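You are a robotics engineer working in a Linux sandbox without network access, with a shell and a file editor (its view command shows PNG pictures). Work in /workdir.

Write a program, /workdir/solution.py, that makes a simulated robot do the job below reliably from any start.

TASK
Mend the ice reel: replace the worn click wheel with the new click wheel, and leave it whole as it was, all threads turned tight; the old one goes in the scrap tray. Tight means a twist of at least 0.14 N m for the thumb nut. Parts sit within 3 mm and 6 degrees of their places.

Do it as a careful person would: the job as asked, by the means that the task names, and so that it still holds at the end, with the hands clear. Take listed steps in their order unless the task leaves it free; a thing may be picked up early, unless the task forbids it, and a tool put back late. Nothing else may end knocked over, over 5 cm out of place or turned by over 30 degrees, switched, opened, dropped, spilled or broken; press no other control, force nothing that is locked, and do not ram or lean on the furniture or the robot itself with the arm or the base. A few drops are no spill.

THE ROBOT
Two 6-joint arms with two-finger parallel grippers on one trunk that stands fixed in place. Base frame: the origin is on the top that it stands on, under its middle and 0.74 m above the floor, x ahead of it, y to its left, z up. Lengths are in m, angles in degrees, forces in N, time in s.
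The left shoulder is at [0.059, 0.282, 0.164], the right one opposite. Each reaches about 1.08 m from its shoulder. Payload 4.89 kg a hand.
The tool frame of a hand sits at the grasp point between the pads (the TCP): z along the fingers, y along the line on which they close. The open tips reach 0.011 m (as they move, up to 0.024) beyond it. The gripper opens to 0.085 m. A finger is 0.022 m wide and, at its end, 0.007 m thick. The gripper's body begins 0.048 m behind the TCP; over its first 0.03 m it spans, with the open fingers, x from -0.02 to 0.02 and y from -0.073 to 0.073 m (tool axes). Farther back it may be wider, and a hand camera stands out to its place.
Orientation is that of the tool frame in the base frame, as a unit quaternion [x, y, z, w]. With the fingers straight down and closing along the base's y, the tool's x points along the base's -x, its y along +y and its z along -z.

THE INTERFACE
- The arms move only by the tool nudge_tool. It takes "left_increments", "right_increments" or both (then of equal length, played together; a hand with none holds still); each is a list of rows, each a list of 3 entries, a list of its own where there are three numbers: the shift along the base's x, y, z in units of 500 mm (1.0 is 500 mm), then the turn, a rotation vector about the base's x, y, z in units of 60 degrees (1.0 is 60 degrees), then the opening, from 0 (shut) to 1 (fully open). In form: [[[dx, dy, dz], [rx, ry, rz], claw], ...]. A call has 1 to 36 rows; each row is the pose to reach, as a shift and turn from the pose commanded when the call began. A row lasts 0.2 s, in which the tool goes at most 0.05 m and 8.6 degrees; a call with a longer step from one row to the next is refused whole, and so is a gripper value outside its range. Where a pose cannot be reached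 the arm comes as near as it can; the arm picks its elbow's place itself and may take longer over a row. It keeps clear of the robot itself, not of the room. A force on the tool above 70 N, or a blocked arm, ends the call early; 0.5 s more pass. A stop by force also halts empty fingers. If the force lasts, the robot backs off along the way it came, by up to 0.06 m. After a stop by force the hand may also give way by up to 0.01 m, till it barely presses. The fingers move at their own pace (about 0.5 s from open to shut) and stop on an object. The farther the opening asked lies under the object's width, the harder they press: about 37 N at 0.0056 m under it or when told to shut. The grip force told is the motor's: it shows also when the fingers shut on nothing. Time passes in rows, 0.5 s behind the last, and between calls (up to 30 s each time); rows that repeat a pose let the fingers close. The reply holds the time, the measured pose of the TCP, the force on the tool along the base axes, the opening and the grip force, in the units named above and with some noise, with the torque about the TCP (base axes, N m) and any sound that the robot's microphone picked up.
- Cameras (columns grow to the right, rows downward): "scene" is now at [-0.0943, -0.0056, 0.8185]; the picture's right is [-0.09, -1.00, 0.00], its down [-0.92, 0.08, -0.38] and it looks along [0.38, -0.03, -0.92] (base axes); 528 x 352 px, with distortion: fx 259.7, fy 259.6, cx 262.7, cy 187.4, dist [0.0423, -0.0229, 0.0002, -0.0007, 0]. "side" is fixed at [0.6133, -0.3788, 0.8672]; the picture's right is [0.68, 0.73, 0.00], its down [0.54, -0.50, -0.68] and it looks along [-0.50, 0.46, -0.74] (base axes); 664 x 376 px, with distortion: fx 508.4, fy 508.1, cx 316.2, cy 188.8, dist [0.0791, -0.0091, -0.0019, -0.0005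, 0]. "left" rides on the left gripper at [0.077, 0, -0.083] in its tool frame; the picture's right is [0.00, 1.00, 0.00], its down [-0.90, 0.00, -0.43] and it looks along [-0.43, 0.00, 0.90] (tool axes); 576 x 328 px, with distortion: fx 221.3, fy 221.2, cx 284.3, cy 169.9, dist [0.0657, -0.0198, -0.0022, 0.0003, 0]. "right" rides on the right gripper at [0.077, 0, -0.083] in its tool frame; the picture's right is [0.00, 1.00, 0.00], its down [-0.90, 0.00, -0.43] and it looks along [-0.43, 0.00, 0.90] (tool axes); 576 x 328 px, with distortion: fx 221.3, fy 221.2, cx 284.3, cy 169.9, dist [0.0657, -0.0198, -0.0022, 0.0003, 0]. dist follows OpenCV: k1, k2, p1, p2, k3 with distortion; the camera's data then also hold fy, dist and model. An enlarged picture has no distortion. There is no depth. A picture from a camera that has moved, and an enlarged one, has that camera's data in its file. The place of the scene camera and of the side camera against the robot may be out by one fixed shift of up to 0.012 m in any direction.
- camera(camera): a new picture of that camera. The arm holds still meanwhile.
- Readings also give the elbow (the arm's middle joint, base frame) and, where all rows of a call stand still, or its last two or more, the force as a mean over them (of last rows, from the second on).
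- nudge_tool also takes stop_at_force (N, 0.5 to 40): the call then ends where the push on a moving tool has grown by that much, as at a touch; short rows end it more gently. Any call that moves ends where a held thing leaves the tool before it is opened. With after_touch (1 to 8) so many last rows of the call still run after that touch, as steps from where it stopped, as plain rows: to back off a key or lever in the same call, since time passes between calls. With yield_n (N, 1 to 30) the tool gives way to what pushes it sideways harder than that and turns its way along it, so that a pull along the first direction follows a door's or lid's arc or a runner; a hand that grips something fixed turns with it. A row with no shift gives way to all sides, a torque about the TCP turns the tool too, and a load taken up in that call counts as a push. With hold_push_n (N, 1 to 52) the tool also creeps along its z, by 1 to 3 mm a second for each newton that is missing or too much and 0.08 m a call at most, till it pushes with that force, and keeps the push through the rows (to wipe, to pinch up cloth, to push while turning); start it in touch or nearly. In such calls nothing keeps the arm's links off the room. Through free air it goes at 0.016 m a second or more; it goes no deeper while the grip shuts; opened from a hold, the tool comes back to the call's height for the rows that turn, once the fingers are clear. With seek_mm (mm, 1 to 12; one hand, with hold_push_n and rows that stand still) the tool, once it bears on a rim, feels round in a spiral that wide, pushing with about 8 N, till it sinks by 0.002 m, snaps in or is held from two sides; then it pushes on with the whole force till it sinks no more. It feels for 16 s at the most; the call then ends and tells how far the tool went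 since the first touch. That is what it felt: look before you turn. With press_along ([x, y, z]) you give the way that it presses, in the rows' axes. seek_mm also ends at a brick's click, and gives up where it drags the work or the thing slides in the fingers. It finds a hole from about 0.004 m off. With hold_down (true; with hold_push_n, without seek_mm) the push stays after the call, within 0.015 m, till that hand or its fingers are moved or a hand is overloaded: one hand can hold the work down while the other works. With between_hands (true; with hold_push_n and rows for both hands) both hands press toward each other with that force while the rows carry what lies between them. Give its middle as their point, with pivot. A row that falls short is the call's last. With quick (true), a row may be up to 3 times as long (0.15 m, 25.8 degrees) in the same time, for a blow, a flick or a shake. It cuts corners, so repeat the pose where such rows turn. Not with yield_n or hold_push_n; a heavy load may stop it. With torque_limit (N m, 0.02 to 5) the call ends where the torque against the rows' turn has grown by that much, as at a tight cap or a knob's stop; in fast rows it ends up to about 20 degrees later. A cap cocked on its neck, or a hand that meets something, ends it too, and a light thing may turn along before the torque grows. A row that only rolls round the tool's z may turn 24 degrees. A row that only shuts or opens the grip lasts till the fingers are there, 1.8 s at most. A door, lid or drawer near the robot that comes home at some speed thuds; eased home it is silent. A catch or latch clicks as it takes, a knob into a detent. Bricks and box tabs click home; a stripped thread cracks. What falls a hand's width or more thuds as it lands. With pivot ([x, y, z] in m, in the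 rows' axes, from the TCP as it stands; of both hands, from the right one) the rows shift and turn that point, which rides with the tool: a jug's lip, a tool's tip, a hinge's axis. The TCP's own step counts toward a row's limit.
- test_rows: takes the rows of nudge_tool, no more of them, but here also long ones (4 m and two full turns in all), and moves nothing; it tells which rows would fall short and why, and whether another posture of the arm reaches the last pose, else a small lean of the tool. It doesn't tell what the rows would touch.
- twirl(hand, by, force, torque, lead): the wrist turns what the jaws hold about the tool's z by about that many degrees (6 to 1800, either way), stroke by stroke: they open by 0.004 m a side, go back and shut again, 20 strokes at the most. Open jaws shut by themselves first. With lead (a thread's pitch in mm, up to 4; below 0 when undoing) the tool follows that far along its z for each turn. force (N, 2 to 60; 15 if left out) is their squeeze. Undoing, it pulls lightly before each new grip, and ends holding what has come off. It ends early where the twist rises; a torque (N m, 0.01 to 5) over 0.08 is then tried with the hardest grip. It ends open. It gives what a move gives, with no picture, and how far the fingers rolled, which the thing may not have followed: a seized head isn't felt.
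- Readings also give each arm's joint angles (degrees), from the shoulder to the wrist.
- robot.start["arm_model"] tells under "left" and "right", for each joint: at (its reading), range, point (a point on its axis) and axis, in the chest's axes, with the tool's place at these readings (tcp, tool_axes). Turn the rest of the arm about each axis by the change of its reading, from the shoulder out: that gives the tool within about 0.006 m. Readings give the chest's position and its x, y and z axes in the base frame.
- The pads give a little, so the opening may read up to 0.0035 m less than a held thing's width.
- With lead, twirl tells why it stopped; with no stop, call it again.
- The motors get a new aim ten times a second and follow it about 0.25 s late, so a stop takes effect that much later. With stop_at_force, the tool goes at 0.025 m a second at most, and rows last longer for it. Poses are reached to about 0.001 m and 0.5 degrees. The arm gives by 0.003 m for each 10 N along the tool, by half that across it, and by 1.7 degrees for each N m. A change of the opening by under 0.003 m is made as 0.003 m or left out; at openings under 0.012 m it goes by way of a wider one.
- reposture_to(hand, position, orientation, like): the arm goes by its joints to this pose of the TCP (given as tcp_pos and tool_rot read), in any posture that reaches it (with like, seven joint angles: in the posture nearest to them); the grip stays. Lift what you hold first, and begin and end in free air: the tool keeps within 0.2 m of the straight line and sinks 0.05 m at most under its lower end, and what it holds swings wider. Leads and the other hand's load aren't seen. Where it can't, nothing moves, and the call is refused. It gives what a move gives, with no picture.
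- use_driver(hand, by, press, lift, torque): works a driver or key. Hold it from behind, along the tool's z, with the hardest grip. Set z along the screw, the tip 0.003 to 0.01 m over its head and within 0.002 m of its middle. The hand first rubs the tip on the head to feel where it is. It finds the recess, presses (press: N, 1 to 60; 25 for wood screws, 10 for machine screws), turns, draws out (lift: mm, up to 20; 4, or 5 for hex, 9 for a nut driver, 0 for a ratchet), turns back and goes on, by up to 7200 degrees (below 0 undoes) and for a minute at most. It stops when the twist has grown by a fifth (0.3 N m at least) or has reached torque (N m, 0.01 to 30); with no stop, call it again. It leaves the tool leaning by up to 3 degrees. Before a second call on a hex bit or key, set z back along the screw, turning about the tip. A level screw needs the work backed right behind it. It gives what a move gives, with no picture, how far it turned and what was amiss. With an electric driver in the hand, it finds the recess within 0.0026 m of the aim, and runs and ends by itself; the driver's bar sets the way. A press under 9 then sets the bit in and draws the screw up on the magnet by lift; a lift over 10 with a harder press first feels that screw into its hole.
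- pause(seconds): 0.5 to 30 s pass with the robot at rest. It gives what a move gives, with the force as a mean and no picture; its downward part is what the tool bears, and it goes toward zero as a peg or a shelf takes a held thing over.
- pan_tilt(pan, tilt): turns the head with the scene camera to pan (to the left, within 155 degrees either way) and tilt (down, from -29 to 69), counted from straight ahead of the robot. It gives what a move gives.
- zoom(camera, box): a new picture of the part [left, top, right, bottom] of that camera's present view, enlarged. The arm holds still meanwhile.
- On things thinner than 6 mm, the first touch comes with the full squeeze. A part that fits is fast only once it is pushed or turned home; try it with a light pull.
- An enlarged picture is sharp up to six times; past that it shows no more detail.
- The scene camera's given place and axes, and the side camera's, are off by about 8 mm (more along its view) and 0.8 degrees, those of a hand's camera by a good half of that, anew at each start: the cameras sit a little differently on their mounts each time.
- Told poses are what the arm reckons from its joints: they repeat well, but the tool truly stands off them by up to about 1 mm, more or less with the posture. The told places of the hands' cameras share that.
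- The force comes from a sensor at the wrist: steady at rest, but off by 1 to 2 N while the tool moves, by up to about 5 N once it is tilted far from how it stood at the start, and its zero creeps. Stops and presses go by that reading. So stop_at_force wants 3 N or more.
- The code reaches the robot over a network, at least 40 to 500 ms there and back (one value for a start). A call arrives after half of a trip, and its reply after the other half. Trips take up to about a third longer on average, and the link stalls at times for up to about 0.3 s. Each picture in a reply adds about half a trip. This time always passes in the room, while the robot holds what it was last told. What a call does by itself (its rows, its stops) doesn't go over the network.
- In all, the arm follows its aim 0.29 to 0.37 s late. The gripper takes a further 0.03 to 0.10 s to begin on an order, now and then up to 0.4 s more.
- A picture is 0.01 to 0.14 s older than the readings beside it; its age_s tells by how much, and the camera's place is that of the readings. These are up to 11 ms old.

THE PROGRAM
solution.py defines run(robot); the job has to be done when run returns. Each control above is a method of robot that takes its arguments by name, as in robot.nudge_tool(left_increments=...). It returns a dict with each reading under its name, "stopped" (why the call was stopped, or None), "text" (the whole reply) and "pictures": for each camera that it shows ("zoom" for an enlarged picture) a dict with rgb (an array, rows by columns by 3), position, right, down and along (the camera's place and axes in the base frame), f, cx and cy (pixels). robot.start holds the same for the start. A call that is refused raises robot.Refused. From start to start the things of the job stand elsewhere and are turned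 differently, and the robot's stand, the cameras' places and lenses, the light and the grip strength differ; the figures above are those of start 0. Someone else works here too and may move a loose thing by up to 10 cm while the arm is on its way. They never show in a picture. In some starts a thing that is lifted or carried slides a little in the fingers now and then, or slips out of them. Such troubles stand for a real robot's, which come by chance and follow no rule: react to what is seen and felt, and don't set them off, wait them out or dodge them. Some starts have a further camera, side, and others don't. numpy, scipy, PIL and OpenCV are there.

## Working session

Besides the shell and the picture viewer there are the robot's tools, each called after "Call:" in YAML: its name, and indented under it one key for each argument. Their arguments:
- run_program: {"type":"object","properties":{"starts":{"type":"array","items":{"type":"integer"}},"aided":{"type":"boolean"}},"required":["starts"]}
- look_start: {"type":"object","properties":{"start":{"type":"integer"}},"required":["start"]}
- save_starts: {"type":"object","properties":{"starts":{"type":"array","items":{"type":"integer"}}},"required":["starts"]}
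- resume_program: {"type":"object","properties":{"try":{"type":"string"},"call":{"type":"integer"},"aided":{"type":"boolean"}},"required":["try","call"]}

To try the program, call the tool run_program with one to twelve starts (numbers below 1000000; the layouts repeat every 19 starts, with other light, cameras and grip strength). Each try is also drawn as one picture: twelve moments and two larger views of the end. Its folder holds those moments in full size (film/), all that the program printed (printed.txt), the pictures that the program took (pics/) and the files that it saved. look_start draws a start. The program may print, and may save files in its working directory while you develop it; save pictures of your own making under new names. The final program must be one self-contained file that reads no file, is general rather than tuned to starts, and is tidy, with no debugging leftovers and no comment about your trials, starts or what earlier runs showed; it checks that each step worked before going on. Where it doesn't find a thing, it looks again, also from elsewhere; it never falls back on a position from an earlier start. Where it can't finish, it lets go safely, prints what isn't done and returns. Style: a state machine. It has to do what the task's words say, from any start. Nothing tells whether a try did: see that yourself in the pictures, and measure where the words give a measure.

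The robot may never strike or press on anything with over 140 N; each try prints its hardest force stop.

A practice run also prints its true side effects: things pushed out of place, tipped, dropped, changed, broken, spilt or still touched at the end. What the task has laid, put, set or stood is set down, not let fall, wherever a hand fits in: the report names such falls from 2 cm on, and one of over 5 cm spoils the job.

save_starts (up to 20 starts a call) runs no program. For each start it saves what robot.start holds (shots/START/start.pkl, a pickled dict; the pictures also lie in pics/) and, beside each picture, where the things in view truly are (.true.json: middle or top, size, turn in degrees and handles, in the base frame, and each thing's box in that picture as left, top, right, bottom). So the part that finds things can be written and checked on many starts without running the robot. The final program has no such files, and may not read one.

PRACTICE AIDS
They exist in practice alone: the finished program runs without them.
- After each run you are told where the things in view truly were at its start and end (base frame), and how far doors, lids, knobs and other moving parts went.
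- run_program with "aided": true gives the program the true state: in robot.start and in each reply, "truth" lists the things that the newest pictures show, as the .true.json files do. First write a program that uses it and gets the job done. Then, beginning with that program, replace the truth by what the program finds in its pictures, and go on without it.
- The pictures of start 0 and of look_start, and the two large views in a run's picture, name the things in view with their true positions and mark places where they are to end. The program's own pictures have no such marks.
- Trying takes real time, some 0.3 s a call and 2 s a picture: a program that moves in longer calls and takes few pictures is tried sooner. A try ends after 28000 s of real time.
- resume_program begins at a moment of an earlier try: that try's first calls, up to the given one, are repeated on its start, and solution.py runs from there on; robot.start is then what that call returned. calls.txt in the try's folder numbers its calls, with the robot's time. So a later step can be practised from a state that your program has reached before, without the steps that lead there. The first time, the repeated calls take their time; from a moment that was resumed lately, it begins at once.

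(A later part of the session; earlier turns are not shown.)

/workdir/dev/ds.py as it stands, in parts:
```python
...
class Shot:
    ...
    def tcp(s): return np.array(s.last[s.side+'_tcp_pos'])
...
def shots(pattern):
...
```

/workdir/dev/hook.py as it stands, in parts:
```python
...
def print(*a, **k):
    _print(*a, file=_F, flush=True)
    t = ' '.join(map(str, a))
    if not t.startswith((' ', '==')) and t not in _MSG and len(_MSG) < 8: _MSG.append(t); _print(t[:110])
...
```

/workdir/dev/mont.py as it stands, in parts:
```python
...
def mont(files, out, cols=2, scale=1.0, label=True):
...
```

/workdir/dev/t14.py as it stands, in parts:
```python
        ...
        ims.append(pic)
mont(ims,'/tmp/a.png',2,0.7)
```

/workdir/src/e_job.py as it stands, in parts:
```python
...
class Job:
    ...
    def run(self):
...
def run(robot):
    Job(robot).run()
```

```bash
cd /workdir && cat dev/chaos4.py && cat build.sh && ls runs | tail -20 && for s in 6001 6011; do echo == $s; cut -c1-220 runs/025_start$s/dev.txt | grep -v "^ *call" | head -90; done
```

```text
# practice only: stand parts on edge / upside down, take pictures, and right them by the truth
def _tr(name):
    for t in _S['truth'] or []:
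        if t['name'] == _NAMES.get(name, name) and 'centre' in t: return t
def _stroke(self, spot, yaw, tilt, goal, first):
    arm, part = self.arm, self.part
    last = np.clip(first + goal - tilt, *FULL_LEANS)
    arm.set_opening(opening_for(part))
    arm.move(*[tipping(arm, part, spot, yaw, l, tilt) for l in np.linspace(arm.pose[4], first, 5)], speed=0.05)
    self.take(spot)
    arm.move(*[tipping(arm, part, spot + 0.02 * UP, yaw, l, tilt + l - first) for l in np.linspace(first, last, 5)], speed=0.05)
    arm.feel(tipping(arm, part, spot, yaw, last, goal)[2] - 0.012, 0.008)
    self.held = arm.to_tool(spot)
def _upset(self, quarter):
    """holding the part: stand it on edge (1) or upside down (2)"""
    arm, part = self.arm, self.part
    rng = _S['rng']
    part.tilt = 90.0
    r = self.planner.free_poses(arm, part, self.held, arm.pose[4]); part.tilt = 0.0
    r = [r[i] for i in rng.permutation(len(r))]
    pose = self.approach(r, 0.04); arm.land(pose[2], 0.015, 0.025)
    spot, yaw = at_height(arm.from_tool(self.held), 0.0), pose[3]
    for k in range(quarter): _stroke(self, spot, yaw, 90 * k, 90 * k + 90, FULL_LEANS[0])
    self.let_go(); arm.move(arm.posed(at_height(spot, TRAVEL), yaw), speed=0.1)
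    self.close_up(part, spot, 0.05); t = _tr(part.name)
    print(f'CHAOS upset {part.name} x{quarter} at {spot} yaw {yaw:.0f} true {t and {k: v for k, v in t.items() if k != "box"}}')
    return spot, yaw
def _dataset(self, spot):
    arm, part, rng = self.arm, self.part, _S['rng']
    _S['state'] = 'data ' + part.name
    for z, off in ((0.09, 0), (0.09, 0), (0.11, 0.01), (0.26, 0.03), (0.26, 0.08), (0.40, 0.15)):
        for _ in range(10):
            p = arm.posed(at_height(spot + off * heading(rng.uniform(0, 360)), z), rng.uniform(0, 360))
            if self.planner.clearance(arm, p, arm.width) <= 0: continue
            w = self.planner.route(arm, p)
            if w is None: continue
            arm.move(*w)
            if z > 0.2: self.look_round()
            self.close_up(part, spot + rng.normal(size=3) * [0.003, 0.003, 0], 0.025 if z < 0.2 else 0.012)
            break
_sa = Job.set_aside; _fit = Job.fit; _DONE = set()
def _chaos(self, orig):
    part, arm = self.part, self.arm
    _S.setdefault('rng', np.random.default_rng(int(self.robot.start['pictures']['scene']['rgb'].sum()) % 2**31))
    if part.name in _DONE: return orig(self)
    _DONE.add(part.name)
    spot, yaw = _upset(self, 1)
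    t = _tr(part.name)
    _dataset(self, at_height(np.array(t['centre']), 0.0) if t else spot)
    t = _tr(part.name)
    if t is None or t['centre'][2] < part.radius - 0.003:
        part.place = Place.UNKNOWN; return State.NEXT_STEP
    spot = at_height(np.array(t['centre']), 0.0) - (part is self.spool) * 0.006 * heading(yaw)
    part.foot, part.spin, part.tilt, part.place = spot, yaw, 90.0, Place.TABLE
    arm.set_opening(opening_for(part))
    pose = self.approach(self.grips(arm), HOVER); arm.feel(pose[2], 0.02); self.take(spot)
    return State.LIFT
Job.set_aside = lambda self: _chaos(self, _sa)
Job.fit = lambda self: _chaos(self, _fit)
#!/bin/sh
cd /workdir
cat src/a_model.py src/b_vision.py src/c_arm.py src/d_job.py src/e_job.py > solution.py
[ "$1" = dev ] && cat dev/hook.py >> solution.py
[ -n "$2" ] && cat "$2" >> solution.py
python3 -m py_compile solution.py && wc -l solution.py
023_start3997
023_start4005
023_start4006
023_start4010
023_start4024
024_start3998
024_start3999
024_start4000
024_start4001
024_start4002
024_start4003
024_start4004
024_start4007
024_start4008
024_start5700
024_start5702
024_start5715
025_start6001
025_start6006
025_start6011
== 6001
== 13.8 survey thumb nut [right] real 10
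    find_leaflet #1 [ 0.468   0.1389 -1.125 ] true ([0.474, 0.135, 0.133], -92.0, 0)
    find_rod #2 [  0.2245   0.0238 -89.625 ]
== 16.1 calibrate thumb nut [right] real 17
    fit_part #3 spool mid [0.2301 0.022  0.0626] tilt 0.0 spin 0.0 m 0.40 true ([0.23, 0.02, 0.069], -90.0, 0)
    fit_part #3 crank knob mid [0.2445 0.006  0.0796] tilt 0.0 spin 0.0 m 0.12 true None
    knob_heading #3 -48.08097655098523 true ([0.23, 0.02, 0.069], -90.0, 0)
    fit_part #4 spool mid [0.2306 0.0216 0.0627] tilt 0.0 spin 0.0 m 0.48 true ([0.23, 0.02, 0.069], -90.0, 0)
    knob_heading #4 None true ([0.23, 0.02, 0.069], -90.0, 0)
    fit_part #5 spool mid [0.2282 0.0209 0.0631] tilt 0.0 spin 0.0 m 0.41 true ([0.23, 0.02, 0.069], -90.0, 0)
    fit_part #5 crank knob mid [ 0.2283 -0.0017  0.0801] tilt 0.0 spin 0.0 m 0.35 true None
    knob_heading #5 -89.764769586879 true ([0.23, 0.02, 0.069], -90.0, 0)
    fit_part #6 spool mid [0.2294 0.018  0.0636] tilt 0.0 spin 0.0 m 0.43 true ([0.23, 0.02, 0.069], -90.0, 0)
    fit_part #6 crank knob mid [ 0.2296 -0.0045  0.0806] tilt 0.0 spin 0.0 m 0.34 true None
    knob_heading #6 -89.49644133090436 true ([0.23, 0.02, 0.069], -90.0, 0)
    fit_part #7 spool mid [0.232  0.0192 0.0638] tilt 0.0 spin 0.0 m 0.37 true ([0.23, 0.02, 0.069], -90.0, 0)
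    fit_part #7 crank knob mid [ 0.2324 -0.0033  0.0808] tilt 0.0 spin 0.0 m 0.32 true None
    knob_heading #7 -88.81163837255899 true ([0.23, 0.02, 0.069], -90.0, 0)
    fit_part #8 spool mid [0.2334 0.0184 0.0631] tilt 0.0 spin 0.0 m 0.45 true ([0.23, 0.02, 0.069], -90.0, 0)
    fit_part #8 crank knob mid [ 0.2335 -0.0038  0.0801] tilt 0.0 spin 0.0 m 0.23 true None
    knob_heading #8 -89.5823585414483 true ([0.23, 0.02, 0.069], -90.0, 0)
    fit_part #9 spool mid [0.2292 0.0166 0.065 ] tilt 0.0 spin 0.0 m 0.42 true ([0.23, 0.02, 0.069], -90.0, 0)
    fit_part #9 crank knob mid [ 0.2292 -0.0057  0.082 ] tilt 0.0 spin 0.0 m 0.38 true None
    knob_heading #9 -90.09032045167729 true ([0.23, 0.02, 0.069], -90.0, 0)
    mount [ 0.0001 -0.0006  0.0013  0.011   0.0059 -0.007 ] axis [0.23  0.02  0.052] misfit 0.12
== 42.6 calibrate thumb nut [right] real 39
    fit_part #10 spool mid [0.2271 0.0175 0.0583] tilt 0.0 spin 0.0 m 0.38 true ([0.23, 0.02, 0.069], -90.0, 0)
    fit_part #10 crank knob mid [ 0.2282 -0.005   0.0753] tilt 0.0 spin 0.0 m 0.22 true None
    knob_heading #10 -87.32227762157166 true ([0.23, 0.02, 0.069], -90.0, 0)
    fit_part #11 spool mid [0.2286 0.0164 0.0588] tilt 0.0 spin 0.0 m 0.41 true ([0.23, 0.02, 0.069], -90.0, 0)
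    fit_part #11 crank knob mid [ 0.2296 -0.0061  0.0758] tilt 0.0 spin 0.0 m 0.29 true None
    knob_heading #11 -87.5097163841797 true ([0.23, 0.02, 0.069], -90.0, 0)
    fit_part #12 spool mid [0.233  0.0181 0.0582] tilt 0.0 spin 0.0 m 0.43 true ([0.23, 0.02, 0.069], -90.0, 0)
    knob_heading #12 None true ([0.23, 0.02, 0.069], -90.0, 0)
    fit_part #13 spool mid [0.2316 0.0232 0.059 ] tilt 0.0 spin 0.0 m 0.38 true ([0.23, 0.02, 0.069], -90.0, 0)
    fit_part #13 crank knob mid [0.2317 0.0006 0.076 ] tilt 0.0 spin 0.0 m 0.37 true None
    knob_heading #13 -89.72319689978823 true ([0.23, 0.02, 0.069], -90.0, 0)
    fit_part #14 spool mid [0.2269 0.0217 0.0589] tilt 0.0 spin 0.0 m 0.39 true ([0.23, 0.02, 0.069], -90.0, 0)
    fit_part #14 crank knob mid [ 0.2272 -0.0008  0.0759] tilt 0.0 spin 0.0 m 0.33 true None
    knob_heading #14 -89.28642879162793 true ([0.23, 0.02, 0.069], -90.0, 0)
    fit_part #15 spool mid [0.2264 0.0211 0.0588] tilt 0.0 spin 0.0 m 0.45 true ([0.23, 0.02, 0.069], -90.0, 0)
    fit_part #15 crank knob mid [ 0.2266 -0.0015  0.0758] tilt 0.0 spin 0.0 m 0.34 true None
    knob_heading #15 -89.67725605581916 true ([0.23, 0.02, 0.069], -90.0, 0)
    fit_part #16 spool mid [0.2317 0.0235 0.0593] tilt 0.0 spin 0.0 m 0.44 true ([0.23, 0.02, 0.069], -90.0, 0)
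    fit_part #16 crank knob mid [0.2316 0.001  0.0763] tilt 0.0 spin 0.0 m 0.44 true None
    knob_heading #16 -90.20109937007537 true ([0.23, 0.02, 0.069], -90.0, 0)
    mount [-0.0016  0.0009 -0.0042 -0.0023  0.0088 -0.0127] axis [0.23   0.0201 0.052 ] misfit 0.06
== 93.9 survey thumb nut [left] real 78
    find_leaflet #17 [ 0.4733  0.137  -1.375 ] true ([0.474, 0.135, 0.133], -92.0, 0)
    find_rod #18 [  0.229    0.0233 -90.    ]
    find_tray #18 [ 0.218 -0.316 89.5  ] true ([0.22, -0.32, 0.004], -90.0, None)
    fit_part #19 new click wheel mid [0.3238 0.041  0.005 ] tilt 0.0 spin -3.0 m 0.60 true ([0.324, 0.04, 0.005], -19.0, 0)
    fit_part #19 new click wheel mid [0.3238 0.041  0.005 ] tilt 0.0 spin -3.0 m 0.60 true ([0.324, 0.04, 0.005], -19.0, 0)
    has_tone #19 new click wheel True
    has_tone #19 new click wheel True
== 97.4 unscrew thumb nut [left] real 93
    fit_part #20 thumb nut mid [0.23   0.0199 0.0924] tilt 0.0 spin 0.0 m 0.44 true ([0.23, 0.02, 0.093], -90.0, 0)
    has_tone #20 thumb nut True
      113.4 nudge_tool {'stop_at_force': 5.0} p [0.23, 0.0202, 0.112] F [0.0, -0.1, -0.1] Tz 0.02 w 0.0392 : 
      173.0 twirl {'hand': 'left', 'by': -600, 'lead': -1.0, 'force': 25} p [0.2298, 0.0201, 0.114] F [0.4, -0.1, -0.1] Tz 0.0 w 0.0408 : fingers rolled: -600.0 | strokes: 6
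      226.5 twirl {'hand': 'left', 'by': -600, 'lead': -1.0, 'force': 25} p [0.2296, 0.0201, 0.116] F [-0.1, 0.6, -0.5] Tz 0.0 w 0.0416 : fingers rolled: -600.0 | strokes: 5
      279.1 twirl {'hand': 'left', 'by': -600, 'lead': -1.0, 'force': 25} p [0.2299, 0.0201, 0.1179] F [0.1, 0.2, -0.5] Tz 0.01 w 0.0416 : fingers rolled: -600.0 | strokes: 5
      316.8 twirl {'hand': 'left', 'by': -600, 'lead': -1.0, 'force': 25} p [0.2295, 0.0202, 0.1236] F [0.2, 0.2, -0.2] Tz -0.01 w 0.0268 : fingers rolled: -510.0 | strokes: 4 | stopped: it has come off its thread and is
== 316.8 lift thumb nut [left] real 283
      317.8 nudge_tool {'stop_at_force': 30.0} p [0.2294, 0.0204, 0.125] F [0.3, -0.1, -0.5] Tz -0.01 w 0.0268 : 
    approach left [  0.32     0.2101   0.0271 -90.      -0.2345] of 11 merit 0.0280
      330.6 nudge_tool {'stop_at_force': 7.0} p [0.3201, 0.2101, 0.031] F [0.0, -0.2, 0.1] Tz 0.02 w 0.0268 : 
      332.9 nudge_tool {'stop_at_force': 5.0} p [0.3203, 0.21, 0.0264] F [0.4, 0.0, 0.2] Tz 0.03 w 0.0268 : stopped in row 8 (left hand): touch
      347.0 nudge_tool {'stop_at_force': 5.0} p [0.3205, 0.195, 0.0277] F [0.3, -1.5, 0.8] Tz 0.06 w 0.0268 : stopped in row 15 (left hand): touch
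CHAOS upset thumb nut x1 at [0.3203 0.21   0.    ] yaw -90 true {'name': 'thumb nut', 'centre': [0.325, 0.214, 0.013], 'size': [0.028, 0.027, 0.016], 'yaw': 180.0, 'tilt': 90, 'foot_top_z': [-0.006, 0.032]}
    approach left [  0.325    0.214    0.0332 -90.       0.    ] of 14 merit 0.0172
      401.0 nudge_tool {'stop_at_force': 5.0} p [0.3257, 0.2138, 0.0332] F [-0.1, -0.3, 0.3] Tz 0.01 w 0.0388 : 
== 402.9 lift thumb nut [left] real 372
      405.2 nudge_tool {'stop_at_force': 8.0} p [0.3249, 0.2141, 0.0729] F [-0.1, -0.1, -0.6] Tz 0.0 w 0.028 : 
== 405.2 turn_over thumb nut [left] real 375
    approach left [  0.305   -0.1202   0.0332 -90.       0.    ] of 11 merit 0.0388
      413.5 nudge_tool {'stop_at_force': 7.0} p [0.3052, -0.1202, 0.0374] F [-0.7, 0.3, -0.3] Tz 0.01 w 0.028 : 
      415.8 nudge_tool {'stop_at_force': 5.0} p [0.3051, -0.1202, 0.0329] F [-0.5, -0.2, 0.4] Tz 0.01 w 0.028 : stopped in row 8 (left hand): touch
      428.5 nudge_tool {'stop_at_force': 5.0} p [0.3052, -0.109, 0.0296] F [0.3, -0.8, 1.9] Tz 0.0 w 0.028 : 
    fit_part #31 thumb nut mid [ 0.3045 -0.1202  0.008 ] tilt 0.0 spin 0.0 m 0.45 true ([0.305, -0.12, 0.008], -142.0, 0)
    fit_part #31 thumb nut mid [ 0.3045 -0.1202  0.008 ] tilt 0.0 spin 0.0 m 0.45 true ([0.305, -0.12, 0.008], -142.0, 0)
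    has_tone #31 thumb nut True
    has_tone #31 thumb nut True
== 434.0 grasp drag collar [left] real 409
    approach left [  0.23     0.0201   0.0991 -90.       0.    ] of 9 merit 0.0096
    fit_part #32 drag collar mid [0.2296 0.0206 0.0797] tilt 0.0 spin 0.0 m 0.51 true ([0.23, 0.02, 0.079], -90.0, 0)
    has_tone #32 drag collar True
      442.6 nudge_tool {'stop_at_force': 5.0} p [0.2298, 0.0198, 0.0994] F [-0.1, -0.2, 0.0] Tz 0.02 w 0.0388 : 
== 444.6 lift drag collar [left] real 420
      446.7 nudge_tool {'stop_at_force': 30.0} p [0.2299, 0.0202, 0.1234] F [-0.2, -0.6, 0.0] Tz -0.01 w 0.0264 : 
== 6011
== 15.1 survey thumb nut [right] real 10
    find_leaflet #1 [ 0.4943  0.0526 -4.375 ] true ([0.492, 0.059, 0.133], -94.0, 0)
    find_rod #2 [  0.283    0.0173 -90.75  ]
== 17.4 calibrate thumb nut [right] real 18
    fit_part #3 spool mid [0.277  0.0174 0.0568] tilt 0.0 spin 0.0 m 0.41 true ([0.28, 0.02, 0.069], -90.0, 0)
    fit_part #3 crank knob mid [ 0.2769 -0.0047  0.0738] tilt 0.0 spin 0.0 m 0.23 true None
    knob_heading #3 -90.1989065704483 true ([0.28, 0.02, 0.069], -90.0, 0)
    fit_part #4 spool mid [0.2776 0.0169 0.0573] tilt 0.0 spin 0.0 m 0.46 true ([0.28, 0.02, 0.069], -90.0, 0)
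    fit_part #4 crank knob mid [0.2967 0.0061 0.0743] tilt 0.0 spin 0.0 m 0.17 true None
    knob_heading #4 -29.317001563973577 true ([0.28, 0.02, 0.069], -90.0, 0)
    fit_part #5 spool mid [0.2839 0.0175 0.0578] tilt 0.0 spin 0.0 m 0.39 true ([0.28, 0.02, 0.069], -90.0, 0)
    fit_part #5 crank knob mid [ 0.2833 -0.005   0.0748] tilt 0.0 spin 0.0 m 0.32 true None
    knob_heading #5 -91.43900882131673 true ([0.28, 0.02, 0.069], -90.0, 0)
    fit_part #6 spool mid [0.2837 0.0238 0.0573] tilt 0.0 spin 0.0 m 0.46 true ([0.28, 0.02, 0.069], -90.0, 0)
    fit_part #6 crank knob mid [0.2834 0.0013 0.0743] tilt 0.0 spin 0.0 m 0.32 true None
    knob_heading #6 -90.64382817629891 true ([0.28, 0.02, 0.069], -90.0, 0)
    fit_part #7 spool mid [0.2771 0.0235 0.0571] tilt 0.0 spin 0.0 m 0.45 true ([0.28, 0.02, 0.069], -90.0, 0)
    fit_part #7 crank knob mid [0.2772 0.0009 0.0741] tilt 0.0 spin 0.0 m 0.29 true None
    knob_heading #7 -89.75838743603337 true ([0.28, 0.02, 0.069], -90.0, 0)
    fit_part #8 spool mid [0.2765 0.0227 0.0563] tilt 0.0 spin 0.0 m 0.46 true ([0.28, 0.02, 0.069], -90.0, 0)
    fit_part #8 crank knob mid [0.2763 0.0004 0.0733] tilt 0.0 spin 0.0 m 0.32 true None
    knob_heading #8 -90.54186673476663 true ([0.28, 0.02, 0.069], -90.0, 0)
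    fit_part #9 spool mid [0.2834 0.0232 0.0576] tilt 0.0 spin 0.0 m 0.48 true ([0.28, 0.02, 0.069], -90.0, 0)
    fit_part #9 crank knob mid [0.2828 0.0007 0.0746] tilt 0.0 spin 0.0 m 0.38 true None
    knob_heading #9 -91.48538818522334 true ([0.28, 0.02, 0.069], -90.0, 0)
    mount [ 0.0028 -0.0012 -0.0065  0.0034 -0.0019  0.007 ] axis [0.2805 0.0203 0.052 ] misfit 0.07
== 43.8 calibrate thumb nut [right] real 41
    fit_part #10 spool mid [0.2794 0.0188 0.0522] tilt 0.0 spin 0.0 m 0.45 true ([0.28, 0.02, 0.069], -90.0, 0)
    fit_part #10 crank knob mid [ 0.2788 -0.0036  0.0692] tilt 0.0 spin 0.0 m 0.28 true None
    knob_heading #10 -91.63604280141008 true ([0.28, 0.02, 0.069], -90.0, 0)
    fit_part #11 spool mid [0.2788 0.0181 0.0527] tilt 0.0 spin 0.0 m 0.45 true ([0.28, 0.02, 0.069], -90.0, 0)
    fit_part #11 crank knob mid [ 0.2789 -0.0044  0.0697] tilt 0.0 spin 0.0 m 0.30 true None
    knob_heading #11 -89.57095959822809 true ([0.28, 0.02, 0.069], -90.0, 0)
    fit_part #12 spool mid [0.282  0.0188 0.0524] tilt 0.0 spin 0.0 m 0.52 true ([0.28, 0.02, 0.069], -90.0, 0)
    knob_heading #12 None true ([0.28, 0.02, 0.069], -90.0, 0)
    fit_part #13 spool mid [0.2809 0.0225 0.053 ] tilt 0.0 spin 0.0 m 0.38 true ([0.28, 0.02, 0.069], -90.0, 0)
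    fit_part #13 crank knob mid [ 0.2803 -0.      0.07  ] tilt 0.0 spin 0.0 m 0.38 true None
    knob_heading #13 -91.521811840599 true ([0.28, 0.02, 0.069], -90.0, 0)
    fit_part #14 spool mid [0.2779 0.0212 0.053 ] tilt 0.0 spin 0.0 m 0.46 true ([0.28, 0.02, 0.069], -90.0, 0)
    fit_part #14 crank knob mid [ 0.2777 -0.0013  0.07  ] tilt 0.0 spin 0.0 m 0.33 true None
    knob_heading #14 -90.51511891034828 true ([0.28, 0.02, 0.069], -90.0, 0)
    fit_part #15 spool mid [0.2767 0.0215 0.052 ] tilt 0.0 spin 0.0 m 0.46 true ([0.28, 0.02, 0.069], -90.0, 0)
    fit_part #15 crank knob mid [ 0.2768 -0.0009  0.069 ] tilt 0.0 spin 0.0 m 0.29 true None
    knob_heading #15 -89.69822240085468 true ([0.28, 0.02, 0.069], -90.0, 0)
    fit_part #16 spool mid [0.278  0.0223 0.0575] tilt 0.0 spin 0.0 m 0.47 true ([0.28, 0.02, 0.069], -90.0, 0)
    fit_part #16 crank knob mid [ 0.2786 -0.0002  0.0745] tilt 0.0 spin 0.0 m 0.45 true None
    knob_heading #16 -88.35389326777872 true ([0.28, 0.02, 0.069], -90.0, 0)
    mount [-0.0026  0.0013 -0.0096  0.0101 -0.0029  0.0055] axis [0.2798 0.0203 0.052 ] misfit 0.17
== 94.6 survey thumb nut [left] real 80
    find_leaflet #17 [ 0.4928  0.0594 -3.5   ] true ([0.492, 0.059, 0.133], -94.0, 0)
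    find_rod #18 [  0.2812   0.022  -90.25  ]
    find_tray #18 [ 0.2725 -0.3175 90.    ] true ([0.27, -0.32, 0.004], -90.0, None)
    fit_part #19 new click wheel mid [ 0.4002 -0.232   0.005 ] tilt 0.0 spin -7.9 m 0.54 true ([0.399, -0.232, 0.005], 96.0, 0)
    fit_part #19 new click wheel mid [ 0.4002 -0.232   0.005 ] tilt 0.0 spin -7.7 m 0.54 true ([0.399, -0.232, 0.005], 96.0, 0)
    has_tone #19 new click wheel True
    has_tone #19 new click wheel True
== 98.1 unscrew thumb nut [left] real 95
    fit_part #20 thumb nut mid [0.2796 0.0201 0.0928] tilt 0.0 spin 0.0 m 0.51 true ([0.28, 0.02, 0.093], -90.0, 0)
    has_tone #20 thumb nut True
      113.6 nudge_tool {'stop_at_force': 5.0} p [0.2789, 0.0197, 0.1124] F [0.3, -0.1, -0.1] Tz 0.02 w 0.0381 : 
      175.1 twirl {'hand': 'left', 'by': -600, 'lead': -1.0, 'force': 25} p [0.2793, 0.02, 0.1143] F [0.5, 0.0, -0.5] Tz 0.02 w 0.0417 : fingers rolled: -600.0 | strokes: 6
      229.5 twirl {'hand': 'left', 'by': -600, 'lead': -1.0, 'force': 25} p [0.2795, 0.0201, 0.1157] F [0.4, -0.1, -0.5] Tz 0.0 w 0.0417 : fingers rolled: -600.0 | strokes: 5
      283.6 twirl {'hand': 'left', 'by': -600, 'lead': -1.0, 'force': 25} p [0.2799, 0.0202, 0.1172] F [0.3, -0.1, -0.3] Tz 0.0 w 0.0408 : fingers rolled: -600.0 | strokes: 5
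      322.1 twirl {'hand': 'left', 'by': -600, 'lead': -1.0, 'force': 25} p [0.2798, 0.0205, 0.1236] F [0.2, -0.2, -0.8] Tz -0.01 w 0.0276 : fingers rolled: -510.0 | strokes: 4 | stopped: it has come off its thread and i
== 322.1 lift thumb nut [left] real 289
      323.1 nudge_tool {'stop_at_force': 30.0} p [0.28, 0.0205, 0.1251] F [0.5, -0.1, -0.7] Tz 0.0 w 0.0276 : 
    approach left [ 0.35    0.21    0.0271 90.     -0.0692] of 5 merit 0.0218
      330.7 nudge_tool {'stop_at_force': 7.0} p [0.3498, 0.21, 0.0306] F [0.1, -0.1, -0.2] Tz 0.02 w 0.0276 : 
      333.0 nudge_tool {'stop_at_force': 5.0} p [0.3503, 0.2098, 0.026] F [0.1, 0.3, 0.2] Tz 0.02 w 0.0276 : stopped in row 9 (left hand): touch
      347.2 nudge_tool {'stop_at_force': 5.0} p [0.3503, 0.225, 0.0266] F [0.2, 2.2, -1.2] Tz 0.01 w 0.0276 : stopped in row 16 (left hand): touch
CHAOS upset thumb nut x1 at [0.3503 0.2098 0.    ] yaw 90 true {'name': 'thumb nut', 'centre': [0.349, 0.206, 0.013], 'size': [0.028, 0.027, 0.016], 'yaw': 0.0, 'tilt': 90, 'foot_top_z': [-0.006, 0.032]}
    approach left [  0.349    0.206    0.0332 -90.       0.    ] of 14 merit 0.0115
      392.3 nudge_tool {'stop_at_force': 5.0} p [0.3487, 0.2065, 0.0336] F [0.3, 0.3, 0.0] Tz 0.02 w 0.0387 : 
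== 394.3 lift thumb nut [left] real 362
      396.6 nudge_tool {'stop_at_force': 8.0} p [0.3486, 0.2061, 0.0736] F [0.3, 0.1, -0.9] Tz 0.0 w 0.0279 : 
== 396.6 turn_over thumb nut [left] real 366
    approach left [  0.2     -0.1047   0.0336 -90.       0.    ] of 5 merit 0.0370
      404.8 nudge_tool {'stop_at_force': 7.0} p [0.2, -0.1047, 0.038] F [-0.1, 0.2, -0.3] Tz 0.01 w 0.0279 : 
      406.9 nudge_tool {'stop_at_force': 5.0} p [0.2001, -0.1048, 0.034] F [0.0, 0.1, 0.7] Tz 0.02 w 0.0279 : stopped in row 8 (left hand): touch
      419.7 nudge_tool {'stop_at_force': 5.0} p [0.2006, -0.0938, 0.0288] F [0.4, 1.4, -1.1] Tz -0.01 w 0.0279 : 
    fit_part #31 thumb nut mid [ 0.2002 -0.1041  0.008 ] tilt 0.0 spin 0.0 m 0.48 true None
    fit_part #31 thumb nut mid [ 0.2002 -0.1042  0.008 ] tilt 0.0 spin 0.0 m 0.48 true None
    has_tone #31 thumb nut True
    has_tone #31 thumb nut True
== 425.2 grasp drag collar [left] real 400
    approach left [  0.2798   0.0203   0.0991 -90.       0.    ] of 10 merit 0.0095
    fit_part #32 drag collar mid [0.2799 0.0208 0.0798] tilt 0.0 spin 0.0 m 0.48 true None
    has_tone #32 drag collar True
      433.7 nudge_tool {'stop_at_force': 5.0} p [0.2795, 0.02, 0.0991] F [0.2, 0.3, 0.0] Tz 0.03 w 0.0387 : 
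== 435.6 lift drag collar [left] real 411
```

```bash
cd /workdir && for s in 6001 6011 6006; do echo == $s; grep -E "^==|CHAOS|^[a-z_]+: |Not done|mended" runs/025_start$s/dev.txt | awk -F' ' '{print}' | cut -c1-170 | sed -n '9,60p' | grep -vE "^== .* (lift|calibrate|survey)" | head -32; done
```

```text
== 6001
== 405.2 turn_over thumb nut [left] real 375
== 434.0 grasp drag collar [left] real 409
CHAOS upset drag collar x1 at [0.3203 0.2102 0.    ] yaw -90 true {'name': 'drag collar', 'centre': [0.325, 0.218, 0.013], 'size': [0.028, 0.027, 0.01], 'yaw': -180.0, 't
== 515.9 turn_over drag collar [left] real 490
== 544.9 grasp spool [left] real 523
set_aside: the place is out of reach
== 560.2 recover spool [left] real 540
== 564.4 set_aside spool [left] real 545
== 576.1 grasp worn click wheel [left] real 557
== 598.8 scrap worn click wheel [left] real 587
== 620.9 grasp new click wheel [left] real 622
fit: the place is out of reach
== 638.0 recover new click wheel [left] real 642
== 645.9 set_aside new click wheel [left] real 649
== 657.2 grasp new click wheel [left] real 663
== 673.9 fit new click wheel [left] real 680
== 694.3 grasp spool [left] real 703
== 712.4 fit spool [left] real 720
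== 730.7 grasp drag collar [left] real 738
== 747.9 fit drag collar [left] real 755
== 774.0 turn_spool drag collar [left] real 788
== 774.0 grasp thumb nut [left] real 789
== 793.5 start_thread thumb nut [left] real 808
== 814.5 tighten thumb nut [left] real 830
== 992.0 inspect  [left] real 974
The reel is mended, and its thumb nut is tight with 0.23 N m.
== end real 988 pictures 66
== 6011
== 396.6 turn_over thumb nut [left] real 366
== 425.2 grasp drag collar [left] real 400
CHAOS upset drag collar x1 at [0.3506 0.2099 0.    ] yaw 90 true None
== 498.5 locate drag collar [left] real 476
== 532.3 grasp spool [left] real 514
CHAOS upset spool x1 at [0.3502 0.2699 0.    ] yaw 90 true None
== 618.3 locate spool [left] real 593
== 662.7 grasp worn click wheel [left] real 643
== 693.5 scrap worn click wheel [left] real 676
== 715.1 grasp new click wheel [left] real 710
fit: the place is out of reach
== 731.5 recover new click wheel [left] real 727
== 739.4 set_aside new click wheel [left] real 735
== 750.7 grasp new click wheel [left] real 747
== 766.0 fit new click wheel [left] real 761
== 786.5 grasp spool [left] real 783
== 794.7 locate spool [left] real 791
== 839.4 grasp spool [left] real 839
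== 855.0 locate spool [left] real 851
== 900.0 grasp spool [left] real 896
== 913.1 locate spool [left] real 906
== 961.9 grasp spool [left] real 957
== 975.1 locate spool [left] real 967
== 1018.6 grasp spool [left] real 1011
== 1054.1 locate spool [right] real 1035
== 1095.2 grasp spool [right] real 1078
== 1130.6 locate spool [left] real 1104
== 1175.9 grasp spool [left] real 1153
== 1210.7 locate spool [right] real 1179
== 1259.1 grasp spool [right] real 1228
== 1290.7 locate spool [left] real 1251
== 1336.5 grasp spool [left] real 1300
== 6006
== 451.4 turn_over thumb nut [left] real 411
== 483.7 grasp drag collar [left] real 448
CHAOS upset drag collar x1 at [ 0.3056 -0.2102  0.    ] yaw -90 true {'name': 'drag collar', 'centre': [0.302, -0.203, 0.013], 'size': [0.028, 0.027, 0.01], 'yaw': 0.0, '
== 586.5 turn_over drag collar [left] real 546
== 617.6 grasp spool [left] real 576
CHAOS upset spool x1 at [ 0.3204 -0.1205  0.    ] yaw -90 true {'name': 'reel spool', 'centre': [0.315, -0.124, 0.028], 'size': [0.058, 0.057, 0.034], 'yaw': 180.0, 'tilt
== 715.1 turn_over spool [left] real 666
== 746.0 grasp worn click wheel [left] real 695
== 771.0 scrap worn click wheel [left] real 720
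== 794.2 grasp new click wheel [left] real 751
CHAOS upset new click wheel x1 at [0.3201 0.0901 0.    ] yaw 90 true {'name': 'new click wheel', 'centre': [0.324, 0.082, 0.019], 'size': [0.038, 0.038, 0.01], 'yaw': 180
== 902.9 turn_over new click wheel [left] real 843
== 940.4 grasp new click wheel [left] real 882
== 963.3 fit new click wheel [left] real 903
== 993.8 grasp spool [left] real 934
== 1014.7 fit spool [left] real 953
== 1043.0 grasp drag collar [left] real 982
== 1064.3 fit drag collar [left] real 1000
== 1092.5 turn_spool drag collar [left] real 1028
== 1092.5 grasp thumb nut [left] real 1029
== 1115.5 start_thread thumb nut [left] real 1048
== 1139.6 tighten thumb nut [left] real 1073
== 1350.5 inspect  [left] real 1276
The reel is mended, and its thumb nut is tight with 0.22 N m.
== end real 1293 pictures 86
```

```bash
cd /workdir && cat dev/hook.py | head -70; cat dev/ds.py; cat dev/pp.py
```

```text
# ---- development logging only ----
import pickle as _pk, time as _tm, traceback as _tb
_LOG = []
_F = open('dev.txt', 'w'); _print = print; _MSG = []
def print(*a, **k):
    _print(*a, file=_F, flush=True)
    t = ' '.join(map(str, a))
    if not t.startswith((' ', '==')) and t not in _MSG and len(_MSG) < 8: _MSG.append(t); _print(t[:110])
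_S = {'n': 0, 'truth': None, 'clock': 0, 'job': None}
np.set_printoptions(precision=4, suppress=True, linewidth=200)
_NAMES = {'thumb nut':'thumb nut','drag collar':'drag collar','spool':'reel spool','worn click wheel':'worn click wheel','new click wheel':'new click wheel'}
def _true(name):
    for t in _S['truth'] or []:
        if t['name'] == _NAMES.get(name, name) and ('centre' in t or name == 'scrap tray'):
            return (t.get('centre', t.get('top')), t['yaw'], t.get('tilt'))
class _Spy:
    def __init__(s, r): s._r = r; s.start = r.start; s.Refused = r.Refused
    def __getattr__(s, name):
        f = getattr(s._r, name)
        def g(**k):
            r = f(**k)
            if 'truth' in r and r['pictures']: _S['truth'] = r['truth']
            if 'clock' in r: _S['clock'] = r['clock']
            if 'left_tcp_pos' in r:
                _S['prev'] = _S.get('last'); _S['last'] = {k_: v for k_, v in r.items() if k_.startswith(('left_', 'right_'))}
            for p in r['pictures'].values():
                _S['n'] += 1; p['n'] = _S['n']
                _LOG.append(dict(fn='pic', n=p['n'], side=k.get('camera'), told={a: p[a] for a in ('position', 'right', 'down', 'along')}, last=_S['last'], prev=_S['prev'], truth=_S['truth'], state=_S.get('state')))
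            extra = ' | '.join(l for l in r['text'].split('\n') if not l.startswith(('left_','right_','chest','head','clock','left joints','right joints')))
            side = 'left' if 'left_increments' in k or k.get('hand') == 'left' else 'right'
            opts = {a: b for a, b in k.items() if not a.endswith('increments')}
            if name == 'test_rows':
                if 'short' in extra: print('      test_rows', extra[:150])
            elif name not in ('camera', 'zoom', 'pause'):
                if extra or opts or _S.get('verbose'):
                    print(f"      {_S['clock']} {name} {opts} p {r[side+'_tcp_pos']} F {r[side+'_ft_force']} Tz {r[side+'_torque'][2]} w {r[side+'_grip_width']} :", extra.replace('the force on the tool changed by as much as was asked; the commanded pose now lies on the row\'s line, as far along as the tool got', 'touch')[:260])
            return r
        return g
def _wrapfn(name, show):
    f = globals()[name]
    def g(view, *a, **k):
        r = f(view, *a, **k)
        a2 = [x.name if isinstance(x, Part) else (x if np.size(x) < 40 else None) for x in a]
        rr = (r.foot, r.axis, r.spin, r.match) if isinstance(r, Fit) else r
        part = next((x for x in a if isinstance(x, Part)), None)
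        _LOG.append(dict(fn=name, n=view.picture.get('n'), pos=view.position, axes=view.axes, a=a2, k=k, r=rr, truth=_S['truth'], state=_S.get('state')))
        if show: print(f"    {name} #{view.picture.get('n')}", show(r, part))
        return r
    globals()[name] = g
_wrapfn('fit_part', lambda r, p: f"{p.name} mid {r.foot+r.axis*p.height/2} tilt {r.tilt:.1f} spin {r.spin:.1f} m {r.match:.2f} true {_true(p.name)}")
_wrapfn('has_tone', lambda r, p: f"{p.name} {r}")
_wrapfn('spot_discs', None)
_wrapfn('find_tray', lambda r, p: f"{r} true {_true('scrap tray')}")
_wrapfn('find_leaflet', lambda r, p: f"{r} true {_true('reel leaflet')}")
_wrapfn('find_rod', lambda r, p: r)
_wrapfn('knob_heading', lambda r, p: f"{r} true {_true('spool')}")
_sm = solve_mount
def solve_mount(*a):
    r = _sm(*a); print('    mount', r[0], 'axis', r[1], f'misfit {r[2]*1000:.2f}'); return r
def _wrapstate(name):
    f = getattr(Job, name)
    def g(self):
        _S['state'] = name; _S['verbose'] = name == 'tighten'
        if name != 'next_step': print(f"== {_S['clock']} {name} {self.steps[0][0].name if self.steps else ''} [{self.arm.side if self.arm else ''}] real {_tm.time()-_S['t0']:.0f}")
        return f(self)
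    setattr(Job, name, g)
for _s in State:
    if _s is not State.DONE: _wrapstate(_s.name.lower())
_ap = Job.approach
# dataset of views from logs
import sys, glob, json, pickle, cv2, numpy as np, os
sys.path.insert(0,'/workdir/dev')
from pp import files
from mont import mont
exec(open('/workdir/src/a_model.py').read()); exec(open('/workdir/src/b_vision.py').read())
np.set_printoptions(precision=4, suppress=True, linewidth=200)
PARTS={p.name:p for p in make_parts()}
TN={'spool':'reel spool'}
class Shot:
    def view(s):
        p=json.load(open(s.file[:-4]+'.json')); p['rgb']=cv2.imread(s.file)[...,::-1].copy()
        v=View(p); v.position=s.pos; v.axes=s.axes
        v.hidden=np.unpackbits(s.hid)[:v.hidden.size].reshape(v.hidden.shape).copy()
        return v
    def true(s,name):
        for t in s.truth or []:
            if t['name']==TN.get(name,name) and ('centre' in t or name=='scrap tray'):
                return np.array(t.get('centre',t.get('top'))),t['yaw'],t.get('tilt')
    @property
    def tcp(s): return np.array(s.last[s.side+'_tcp_pos'])
    @property
    def rot(s): return Rotation.from_quat(s.last[s.side+'_tool_rot'])
    @property
    def width(s): return s.last[s.side+'_grip_width']
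def shots(pattern):
    out=[]
    for d in sorted(glob.glob('/workdir/runs/'+pattern)):
        run=d.split('/')[-1]
        if not os.path.exists(d+'/log.pkl'): continue
        L=pickle.load(open(d+'/log.pkl','rb')); f=files(run)
        pics={e['n']:e for e in L if e['fn']=='pic'}
        for e in L:
            if e['fn']!='view': continue
            s=Shot(); s.run=run; s.n=e['n']; s.file=f[s.n-1]; s.pos=e['pos']; s.axes=e['axes']; s.hid=e['hidden']; s.mount=e['mount']
            q=pics[s.n]; s.truth=q['truth']; s.state=q['state']; s.side=q['side']; s.last=q['last']; s.prev=q['prev']; s.told=q['told']
            s.zoom='zoom' in s.file
            s.calls=[c for c in L if c.get('n')==s.n and c['fn'] not in('pic','view')]
            out.append(s)
    return out
import glob, json, pickle, cv2, numpy as np, sys
sys.path.insert(0,'/workdir/dev')
from mont import mont
def files(run): return sorted((x for x in glob.glob(f'/workdir/runs/{run}/pics/*.png') if '/000_' not in x), key=lambda x:int(x.split('/')[-1].split('_')[0]))
if __name__=='__main__':
    # pp.py out cols scale run:n,n,n run:n...
    ims=[]
    for a in sys.argv[4:]:
        run,ns=a.split(':'); f=files(run)
        for n in ns.split(','):
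            im=cv2.imread(f[int(n)-1]); cv2.putText(im,f'{run} #{n}',(3,16),0,0.55,(0,255,255),2); ims.append(im)
    mont(ims,sys.argv[1],int(sys.argv[2]),float(sys.argv[3]))
```

```bash
cd /workdir && python3 - <<'E'
import sys; sys.path.insert(0,'dev')
from ds import *
S=[s for s in shots('025_*') if s.state and s.state.startswith('data') and s.zoom]
print(len(S))
ims=[]
for s in S:
    if s.run.endswith('6006') or (s.run.endswith('6011') and 'spool' in s.state):
        im=cv2.imread(s.file); cv2.putText(im,f'{s.run[-4:]} #{s.n} z{s.tcp[2]:.2f}',(3,26),0,1.0,(0,255,255),2); ims.append(im)
mont(ims,'/tmp/a.png',6,0.45)
E
```

```text
54
```

View /tmp/a.png

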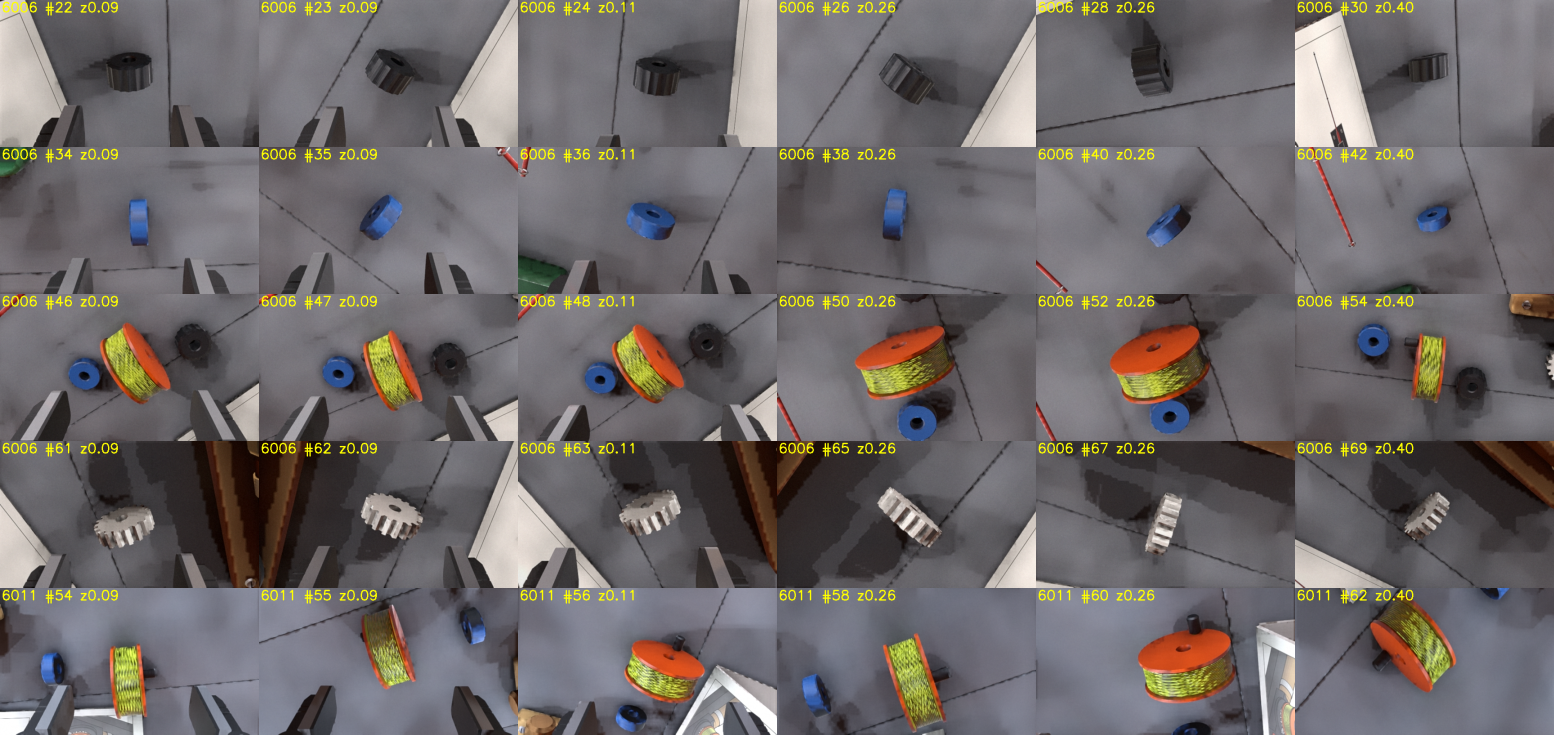

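```bash
cd /workdir && grep -nE "^==|^[a-z_]+: " runs/024_start5700/dev.txt 2>/dev/null | head -5; ls runs/024_start5700 | head -20; cat runs/024_start5700/printed.txt | head -20; sed -n 1,3p runs/024_start5700/calls.txt; grep -c . runs/024_start5700/calls.txt
```

```text
calls.txt
film
film.png
pics
printed.txt
solution.py
fit: a move ended early (stopped in row 6 (left hand): the held thing left the tool; the commanded pose is now the measured one)
Not done: fit the spool to the reel; fit the drag collar to the reel; fit the thumb nut to the reel; tighten the thumb nut.
1 4.9 s nudge_tool
2 8.8 s nudge_tool
3 10.0 s nudge_tool
319
```

```bash
cd /workdir && grep -lE "did not come along|not in the fingers|not felt to stand|left the tool|leaves the tool|slipped" runs/*/dev.txt runs/*/printed.txt 2>/dev/null | tr '\n' ' '
```

```text
runs/015_start1144/dev.txt runs/020_start2028/dev.txt runs/010_start2/printed.txt runs/014_start14/printed.txt runs/015_start1144/printed.txt runs/020_start2028/printed.txt runs/024_start5700/printed.txt 
```

```bash
cd /workdir && cat runs/024_start5700/calls.txt | awk '{printf "%s:%s:%s ", $1,$2,substr($4,1,5)}' | cut -c1-3200; ls runs/024_start5700/pics | grep png | tr '\n' ' ' | cut -c1-1500
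```

```text
1:4.9:nudge 2:8.8:nudge 3:10.0:nudge 4:13.9:nudge 5:14.4:test_ 6:16.8:nudge 7:17.1:camer 8:19.2:camer 9:20.1:test_ 10:23.7:nudge 11:24.1:zoom 12:26.3:nudge 13:26.6:zoom 14:30.6:nudge 15:30.8:zoom 16:34.9:nudge 17:35.2:zoom 18:39.2:nudge 19:39.5:zoom 20:41.7:nudge 21:42.0:zoom 22:46.0:nudge 23:46.3:zoom 24:48.5:nudge 25:53.5:nudge 26:58.4:nudge 27:61.6:nudge 28:67.5:nudge 29:72.4:nudge 30:72.8:test_ 31:77.8:nudge 32:79.3:nudge 33:79.6:zoom 34:81.9:nudge 35:82.2:zoom 36:86.3:nudge 37:86.5:zoom 38:90.5:nudge 39:90.8:zoom 40:95.0:nudge 41:95.2:zoom 42:97.5:nudge 43:97.8:zoom 44:101.9:nudge 45:102.2:zoom 46:103.1:test_ 47:106.1:nudge 48:106.3:camer 49:108.1:camer 50:113.5:zoom 51:116.5:nudge 52:116.8:test_ 53:120.2:nudge 54:120.5:zoom 55:123.8:nudge 56:125.2:nudge 57:187.3:twirl 58:190.1:nudge 59:243.4:twirl 60:246.2:nudge 61:299.9:twirl 62:302.6:nudge 63:340.8:twirl 64:341.9:nudge 65:342.9:test_ 66:347.9:nudge 67:349.3:nudge 68:351.9:nudge 69:354.2:nudge 70:356.3:nudge 71:358.2:nudge 72:358.5:zoom 73:361.1:nudge 74:361.4:test_ 75:364.8:nudge 76:365.1:zoom 77:367.0:nudge 78:369.2:nudge 79:371.4:nudge 80:373.6:nudge 81:374.8:test_ 82:378.4:nudge 83:380.9:nudge 84:383.5:nudge 85:385.6:nudge 86:387.4:nudge 87:387.7:zoom 88:390.6:nudge 89:390.9:test_ 90:393.4:nudge 91:393.7:zoom 92:395.5:nudge 93:398.3:nudge 94:400.6:nudge 95:404.0:nudge 96:404.8:test_ 97:407.8:nudge 98:410.4:nudge 99:412.6:nudge 100:414.7:nudge 101:416.5:nudge 102:416.8:zoom 103:434.6:nudge 104:435.0:test_ 105:437.8:nudge 106:438.1:zoom 107:440.2:nudge 108:442.3:nudge 109:444.4:nudge 110:448.4:nudge 111:456.9:test_ 112:459.8:nudge 113:460.1:camer 114:465.3:nudge 115:468.1:nudge 116:470.6:nudge 117:472.7:nudge 118:474.5:nudge 119:474.9:zoom 120:479.7:nudge 121:480.0:test_ 122:484.6:nudge 123:484.9:zoom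 124:487.1:nudge 125:489.4:nudge 126:491.6:nudge 127:494.2:nudge 128:494.7:test_ 129:499.1:nudge 130:499.3:zoom 131:502.5:nudge 132:506.5:nudge 133:510.1:nudge 134:512.3:nudge 135:514.6:nudge 136:516.3:nudge 137:517.9:nudge 138:518.2:zoom 139:526.1:nudge 140:526.5:test_ 141:530.3:nudge 142:530.5:zoom 143:533.0:nudge 144:533.4:test_ 145:536.4:nudge 146:536.6:zoom 147:537.3:test_ 148:540.0:nudge 149:540.2:camer 150:542.4:zoom 151:549.0:nudge 152:549.3:test_ 153:551.9:nudge 154:552.2:zoom 155:554.2:nudge 156:557.1:nudge 157:559.3:nudge 158:561.9:nudge 159:562.5:test_ 160:564.8:nudge 161:567.2:nudge 162:568.9:nudge 163:570.3:nudge 164:572.4:nudge 165:572.7:test_ 166:577.7:nudge 167:580.5:nudge 168:580.8:zoom 169:581.3:test_ 170:586.4:nudge 171:588.9:nudge 172:589.1:camer 173:591.4:zoom 174:598.2:nudge 175:598.5:test_ 176:600.9:nudge 177:601.1:zoom 178:607.5:nudge 179:607.9:test_ 180:610.0:nudge 181:610.3:zoom 182:615.6:nudge 183:620.6:nudge 184:625.2:nudge 185:630.1:nudge 186:634.1:nudge 187:637.9:nudge 188:638.2:test_ 189:642.2:nudge 190:642.5:zoom 191:644.4:nudge 192:647.2:nudge 193:649.3:nudge 194:651.9:nudge 195:652.5:test_ 196:655.5:nudge 197:655.8:zoom 198:657.4:test_ 199:660.3:nudge 200:662.9:nudge 201:665.2:nudge 202:667.4:nudge 203:669.1:nudge 204:669.4:zoom 205:674.5:nudge 206:679.5:nudge 207:684.5:nudge 208:687.4:nudge 209:693.3:nudge 210:698.2:nudge 211:701.6:nudge 212:701.9:test
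000_left.png 000_right.png 000_scene.png 000_side.png 009_right.png 010_right.png 014_zoom.png 017_zoom.png 019_zoom.png 022_zoom.png 024_zoom.png 027_zoom.png 029_zoom.png 044_zoom.png 046_zoom.png 049_zoom.png 051_zoom.png 054_zoom.png 056_zoom.png 059_zoom.png 062_left.png 063_left.png 065_zoom.png 070_zoom.png 093_zoom.png 098_zoom.png 110_zoom.png 114_zoom.png 126_zoom.png 131_zoom.png 139_left.png 145_zoom.png 150_zoom.png 157_zoom.png 166_zoom.png 170_zoom.png 174_zoom.png 178_left.png 179_zoom.png 183_zoom.png 198_zoom.png 202_left.png 203_zoom.png 208_zoom.png 212_zoom.png 222_zoom.png 229_zoom.png 237_zoom.png 248_zoom.png 257_zoom.png 268_zoom.png 278_zoom.png 289_zoom.png 298_zoom.png 309_zoom.png 319_zoom.png 329_zoom.png 339_zoom.png 350_zoom.png 359_zoom.png 
```

```bash
cd /workdir && cat dev/t22.py | head -50; nproc; cat dev/sub.py
```

```text
import pickle, types, sys, json, multiprocessing as mp, collections
exec(open('solution.py').read())
L=json.load(open('/workdir/dev/layouts.json'))
def one(a):
    k,seed=a; rng=np.random.default_rng(seed*100+int(k)); l=L[k]
    r=types.SimpleNamespace(start=pickle.load(open(f'/workdir/shots/{k}/start.pkl','rb')), Refused=RuntimeError)
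    J=Job(r); P=J.planner; room=J.room
    room.rod=np.array(l['rod'],float); room.tray=np.array(l['tray'],float); room.leaflet=np.array(l['leaflet'],float)+[0,0,90]
    for a in J.arms: a.axis=np.array([*room.rod[:2],0.052])
    while True:
        foot=np.array([*l['new'][:2],0.])+rng.uniform(0.03,0.1)*heading(rng.uniform(0,360))
        d=room.distance(foot+ring(0.019,0.003,24),J.new,True).min()
        if d>0.003 and not room.in_tray(foot) and min(np.linalg.norm((foot-a.shoulder)[:2]) for a in J.arms)>0.11: break
    J.new.foot,J.new.place=foot,Place.TABLE
    if any(P.grips(a,J.new,foot,LEANS) for a in J.arms): return 'grip',k,foot,d
    if any(P.drag(a,J.new) for a in J.arms): return 'drag',k,foot,d
    return 'NONE',k,foot,d
with mp.Pool(2) as p: R=p.map(one,[(k,s) for k in L for s in range(20)])
print(collections.Counter(r[0] for r in R))
for r in R:
    if r[0]!='grip': print(r[0],r[1],r[2].round(3),round(r[3],3),L[r[1]]['rod'],L[r[1]]['leaflet'])
2
def sub(p, pairs):
    s=open(p).read()
    for a,b in pairs:
        if isinstance(a,tuple):
            i=s.index(a[0]); k=s.index(a[1],i); s=s[:i]+b+s[k:]
        else:
            assert s.count(a)==1,(a,s.count(a)); s=s.replace(a,b)
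    open(p,'w').write(s)
```

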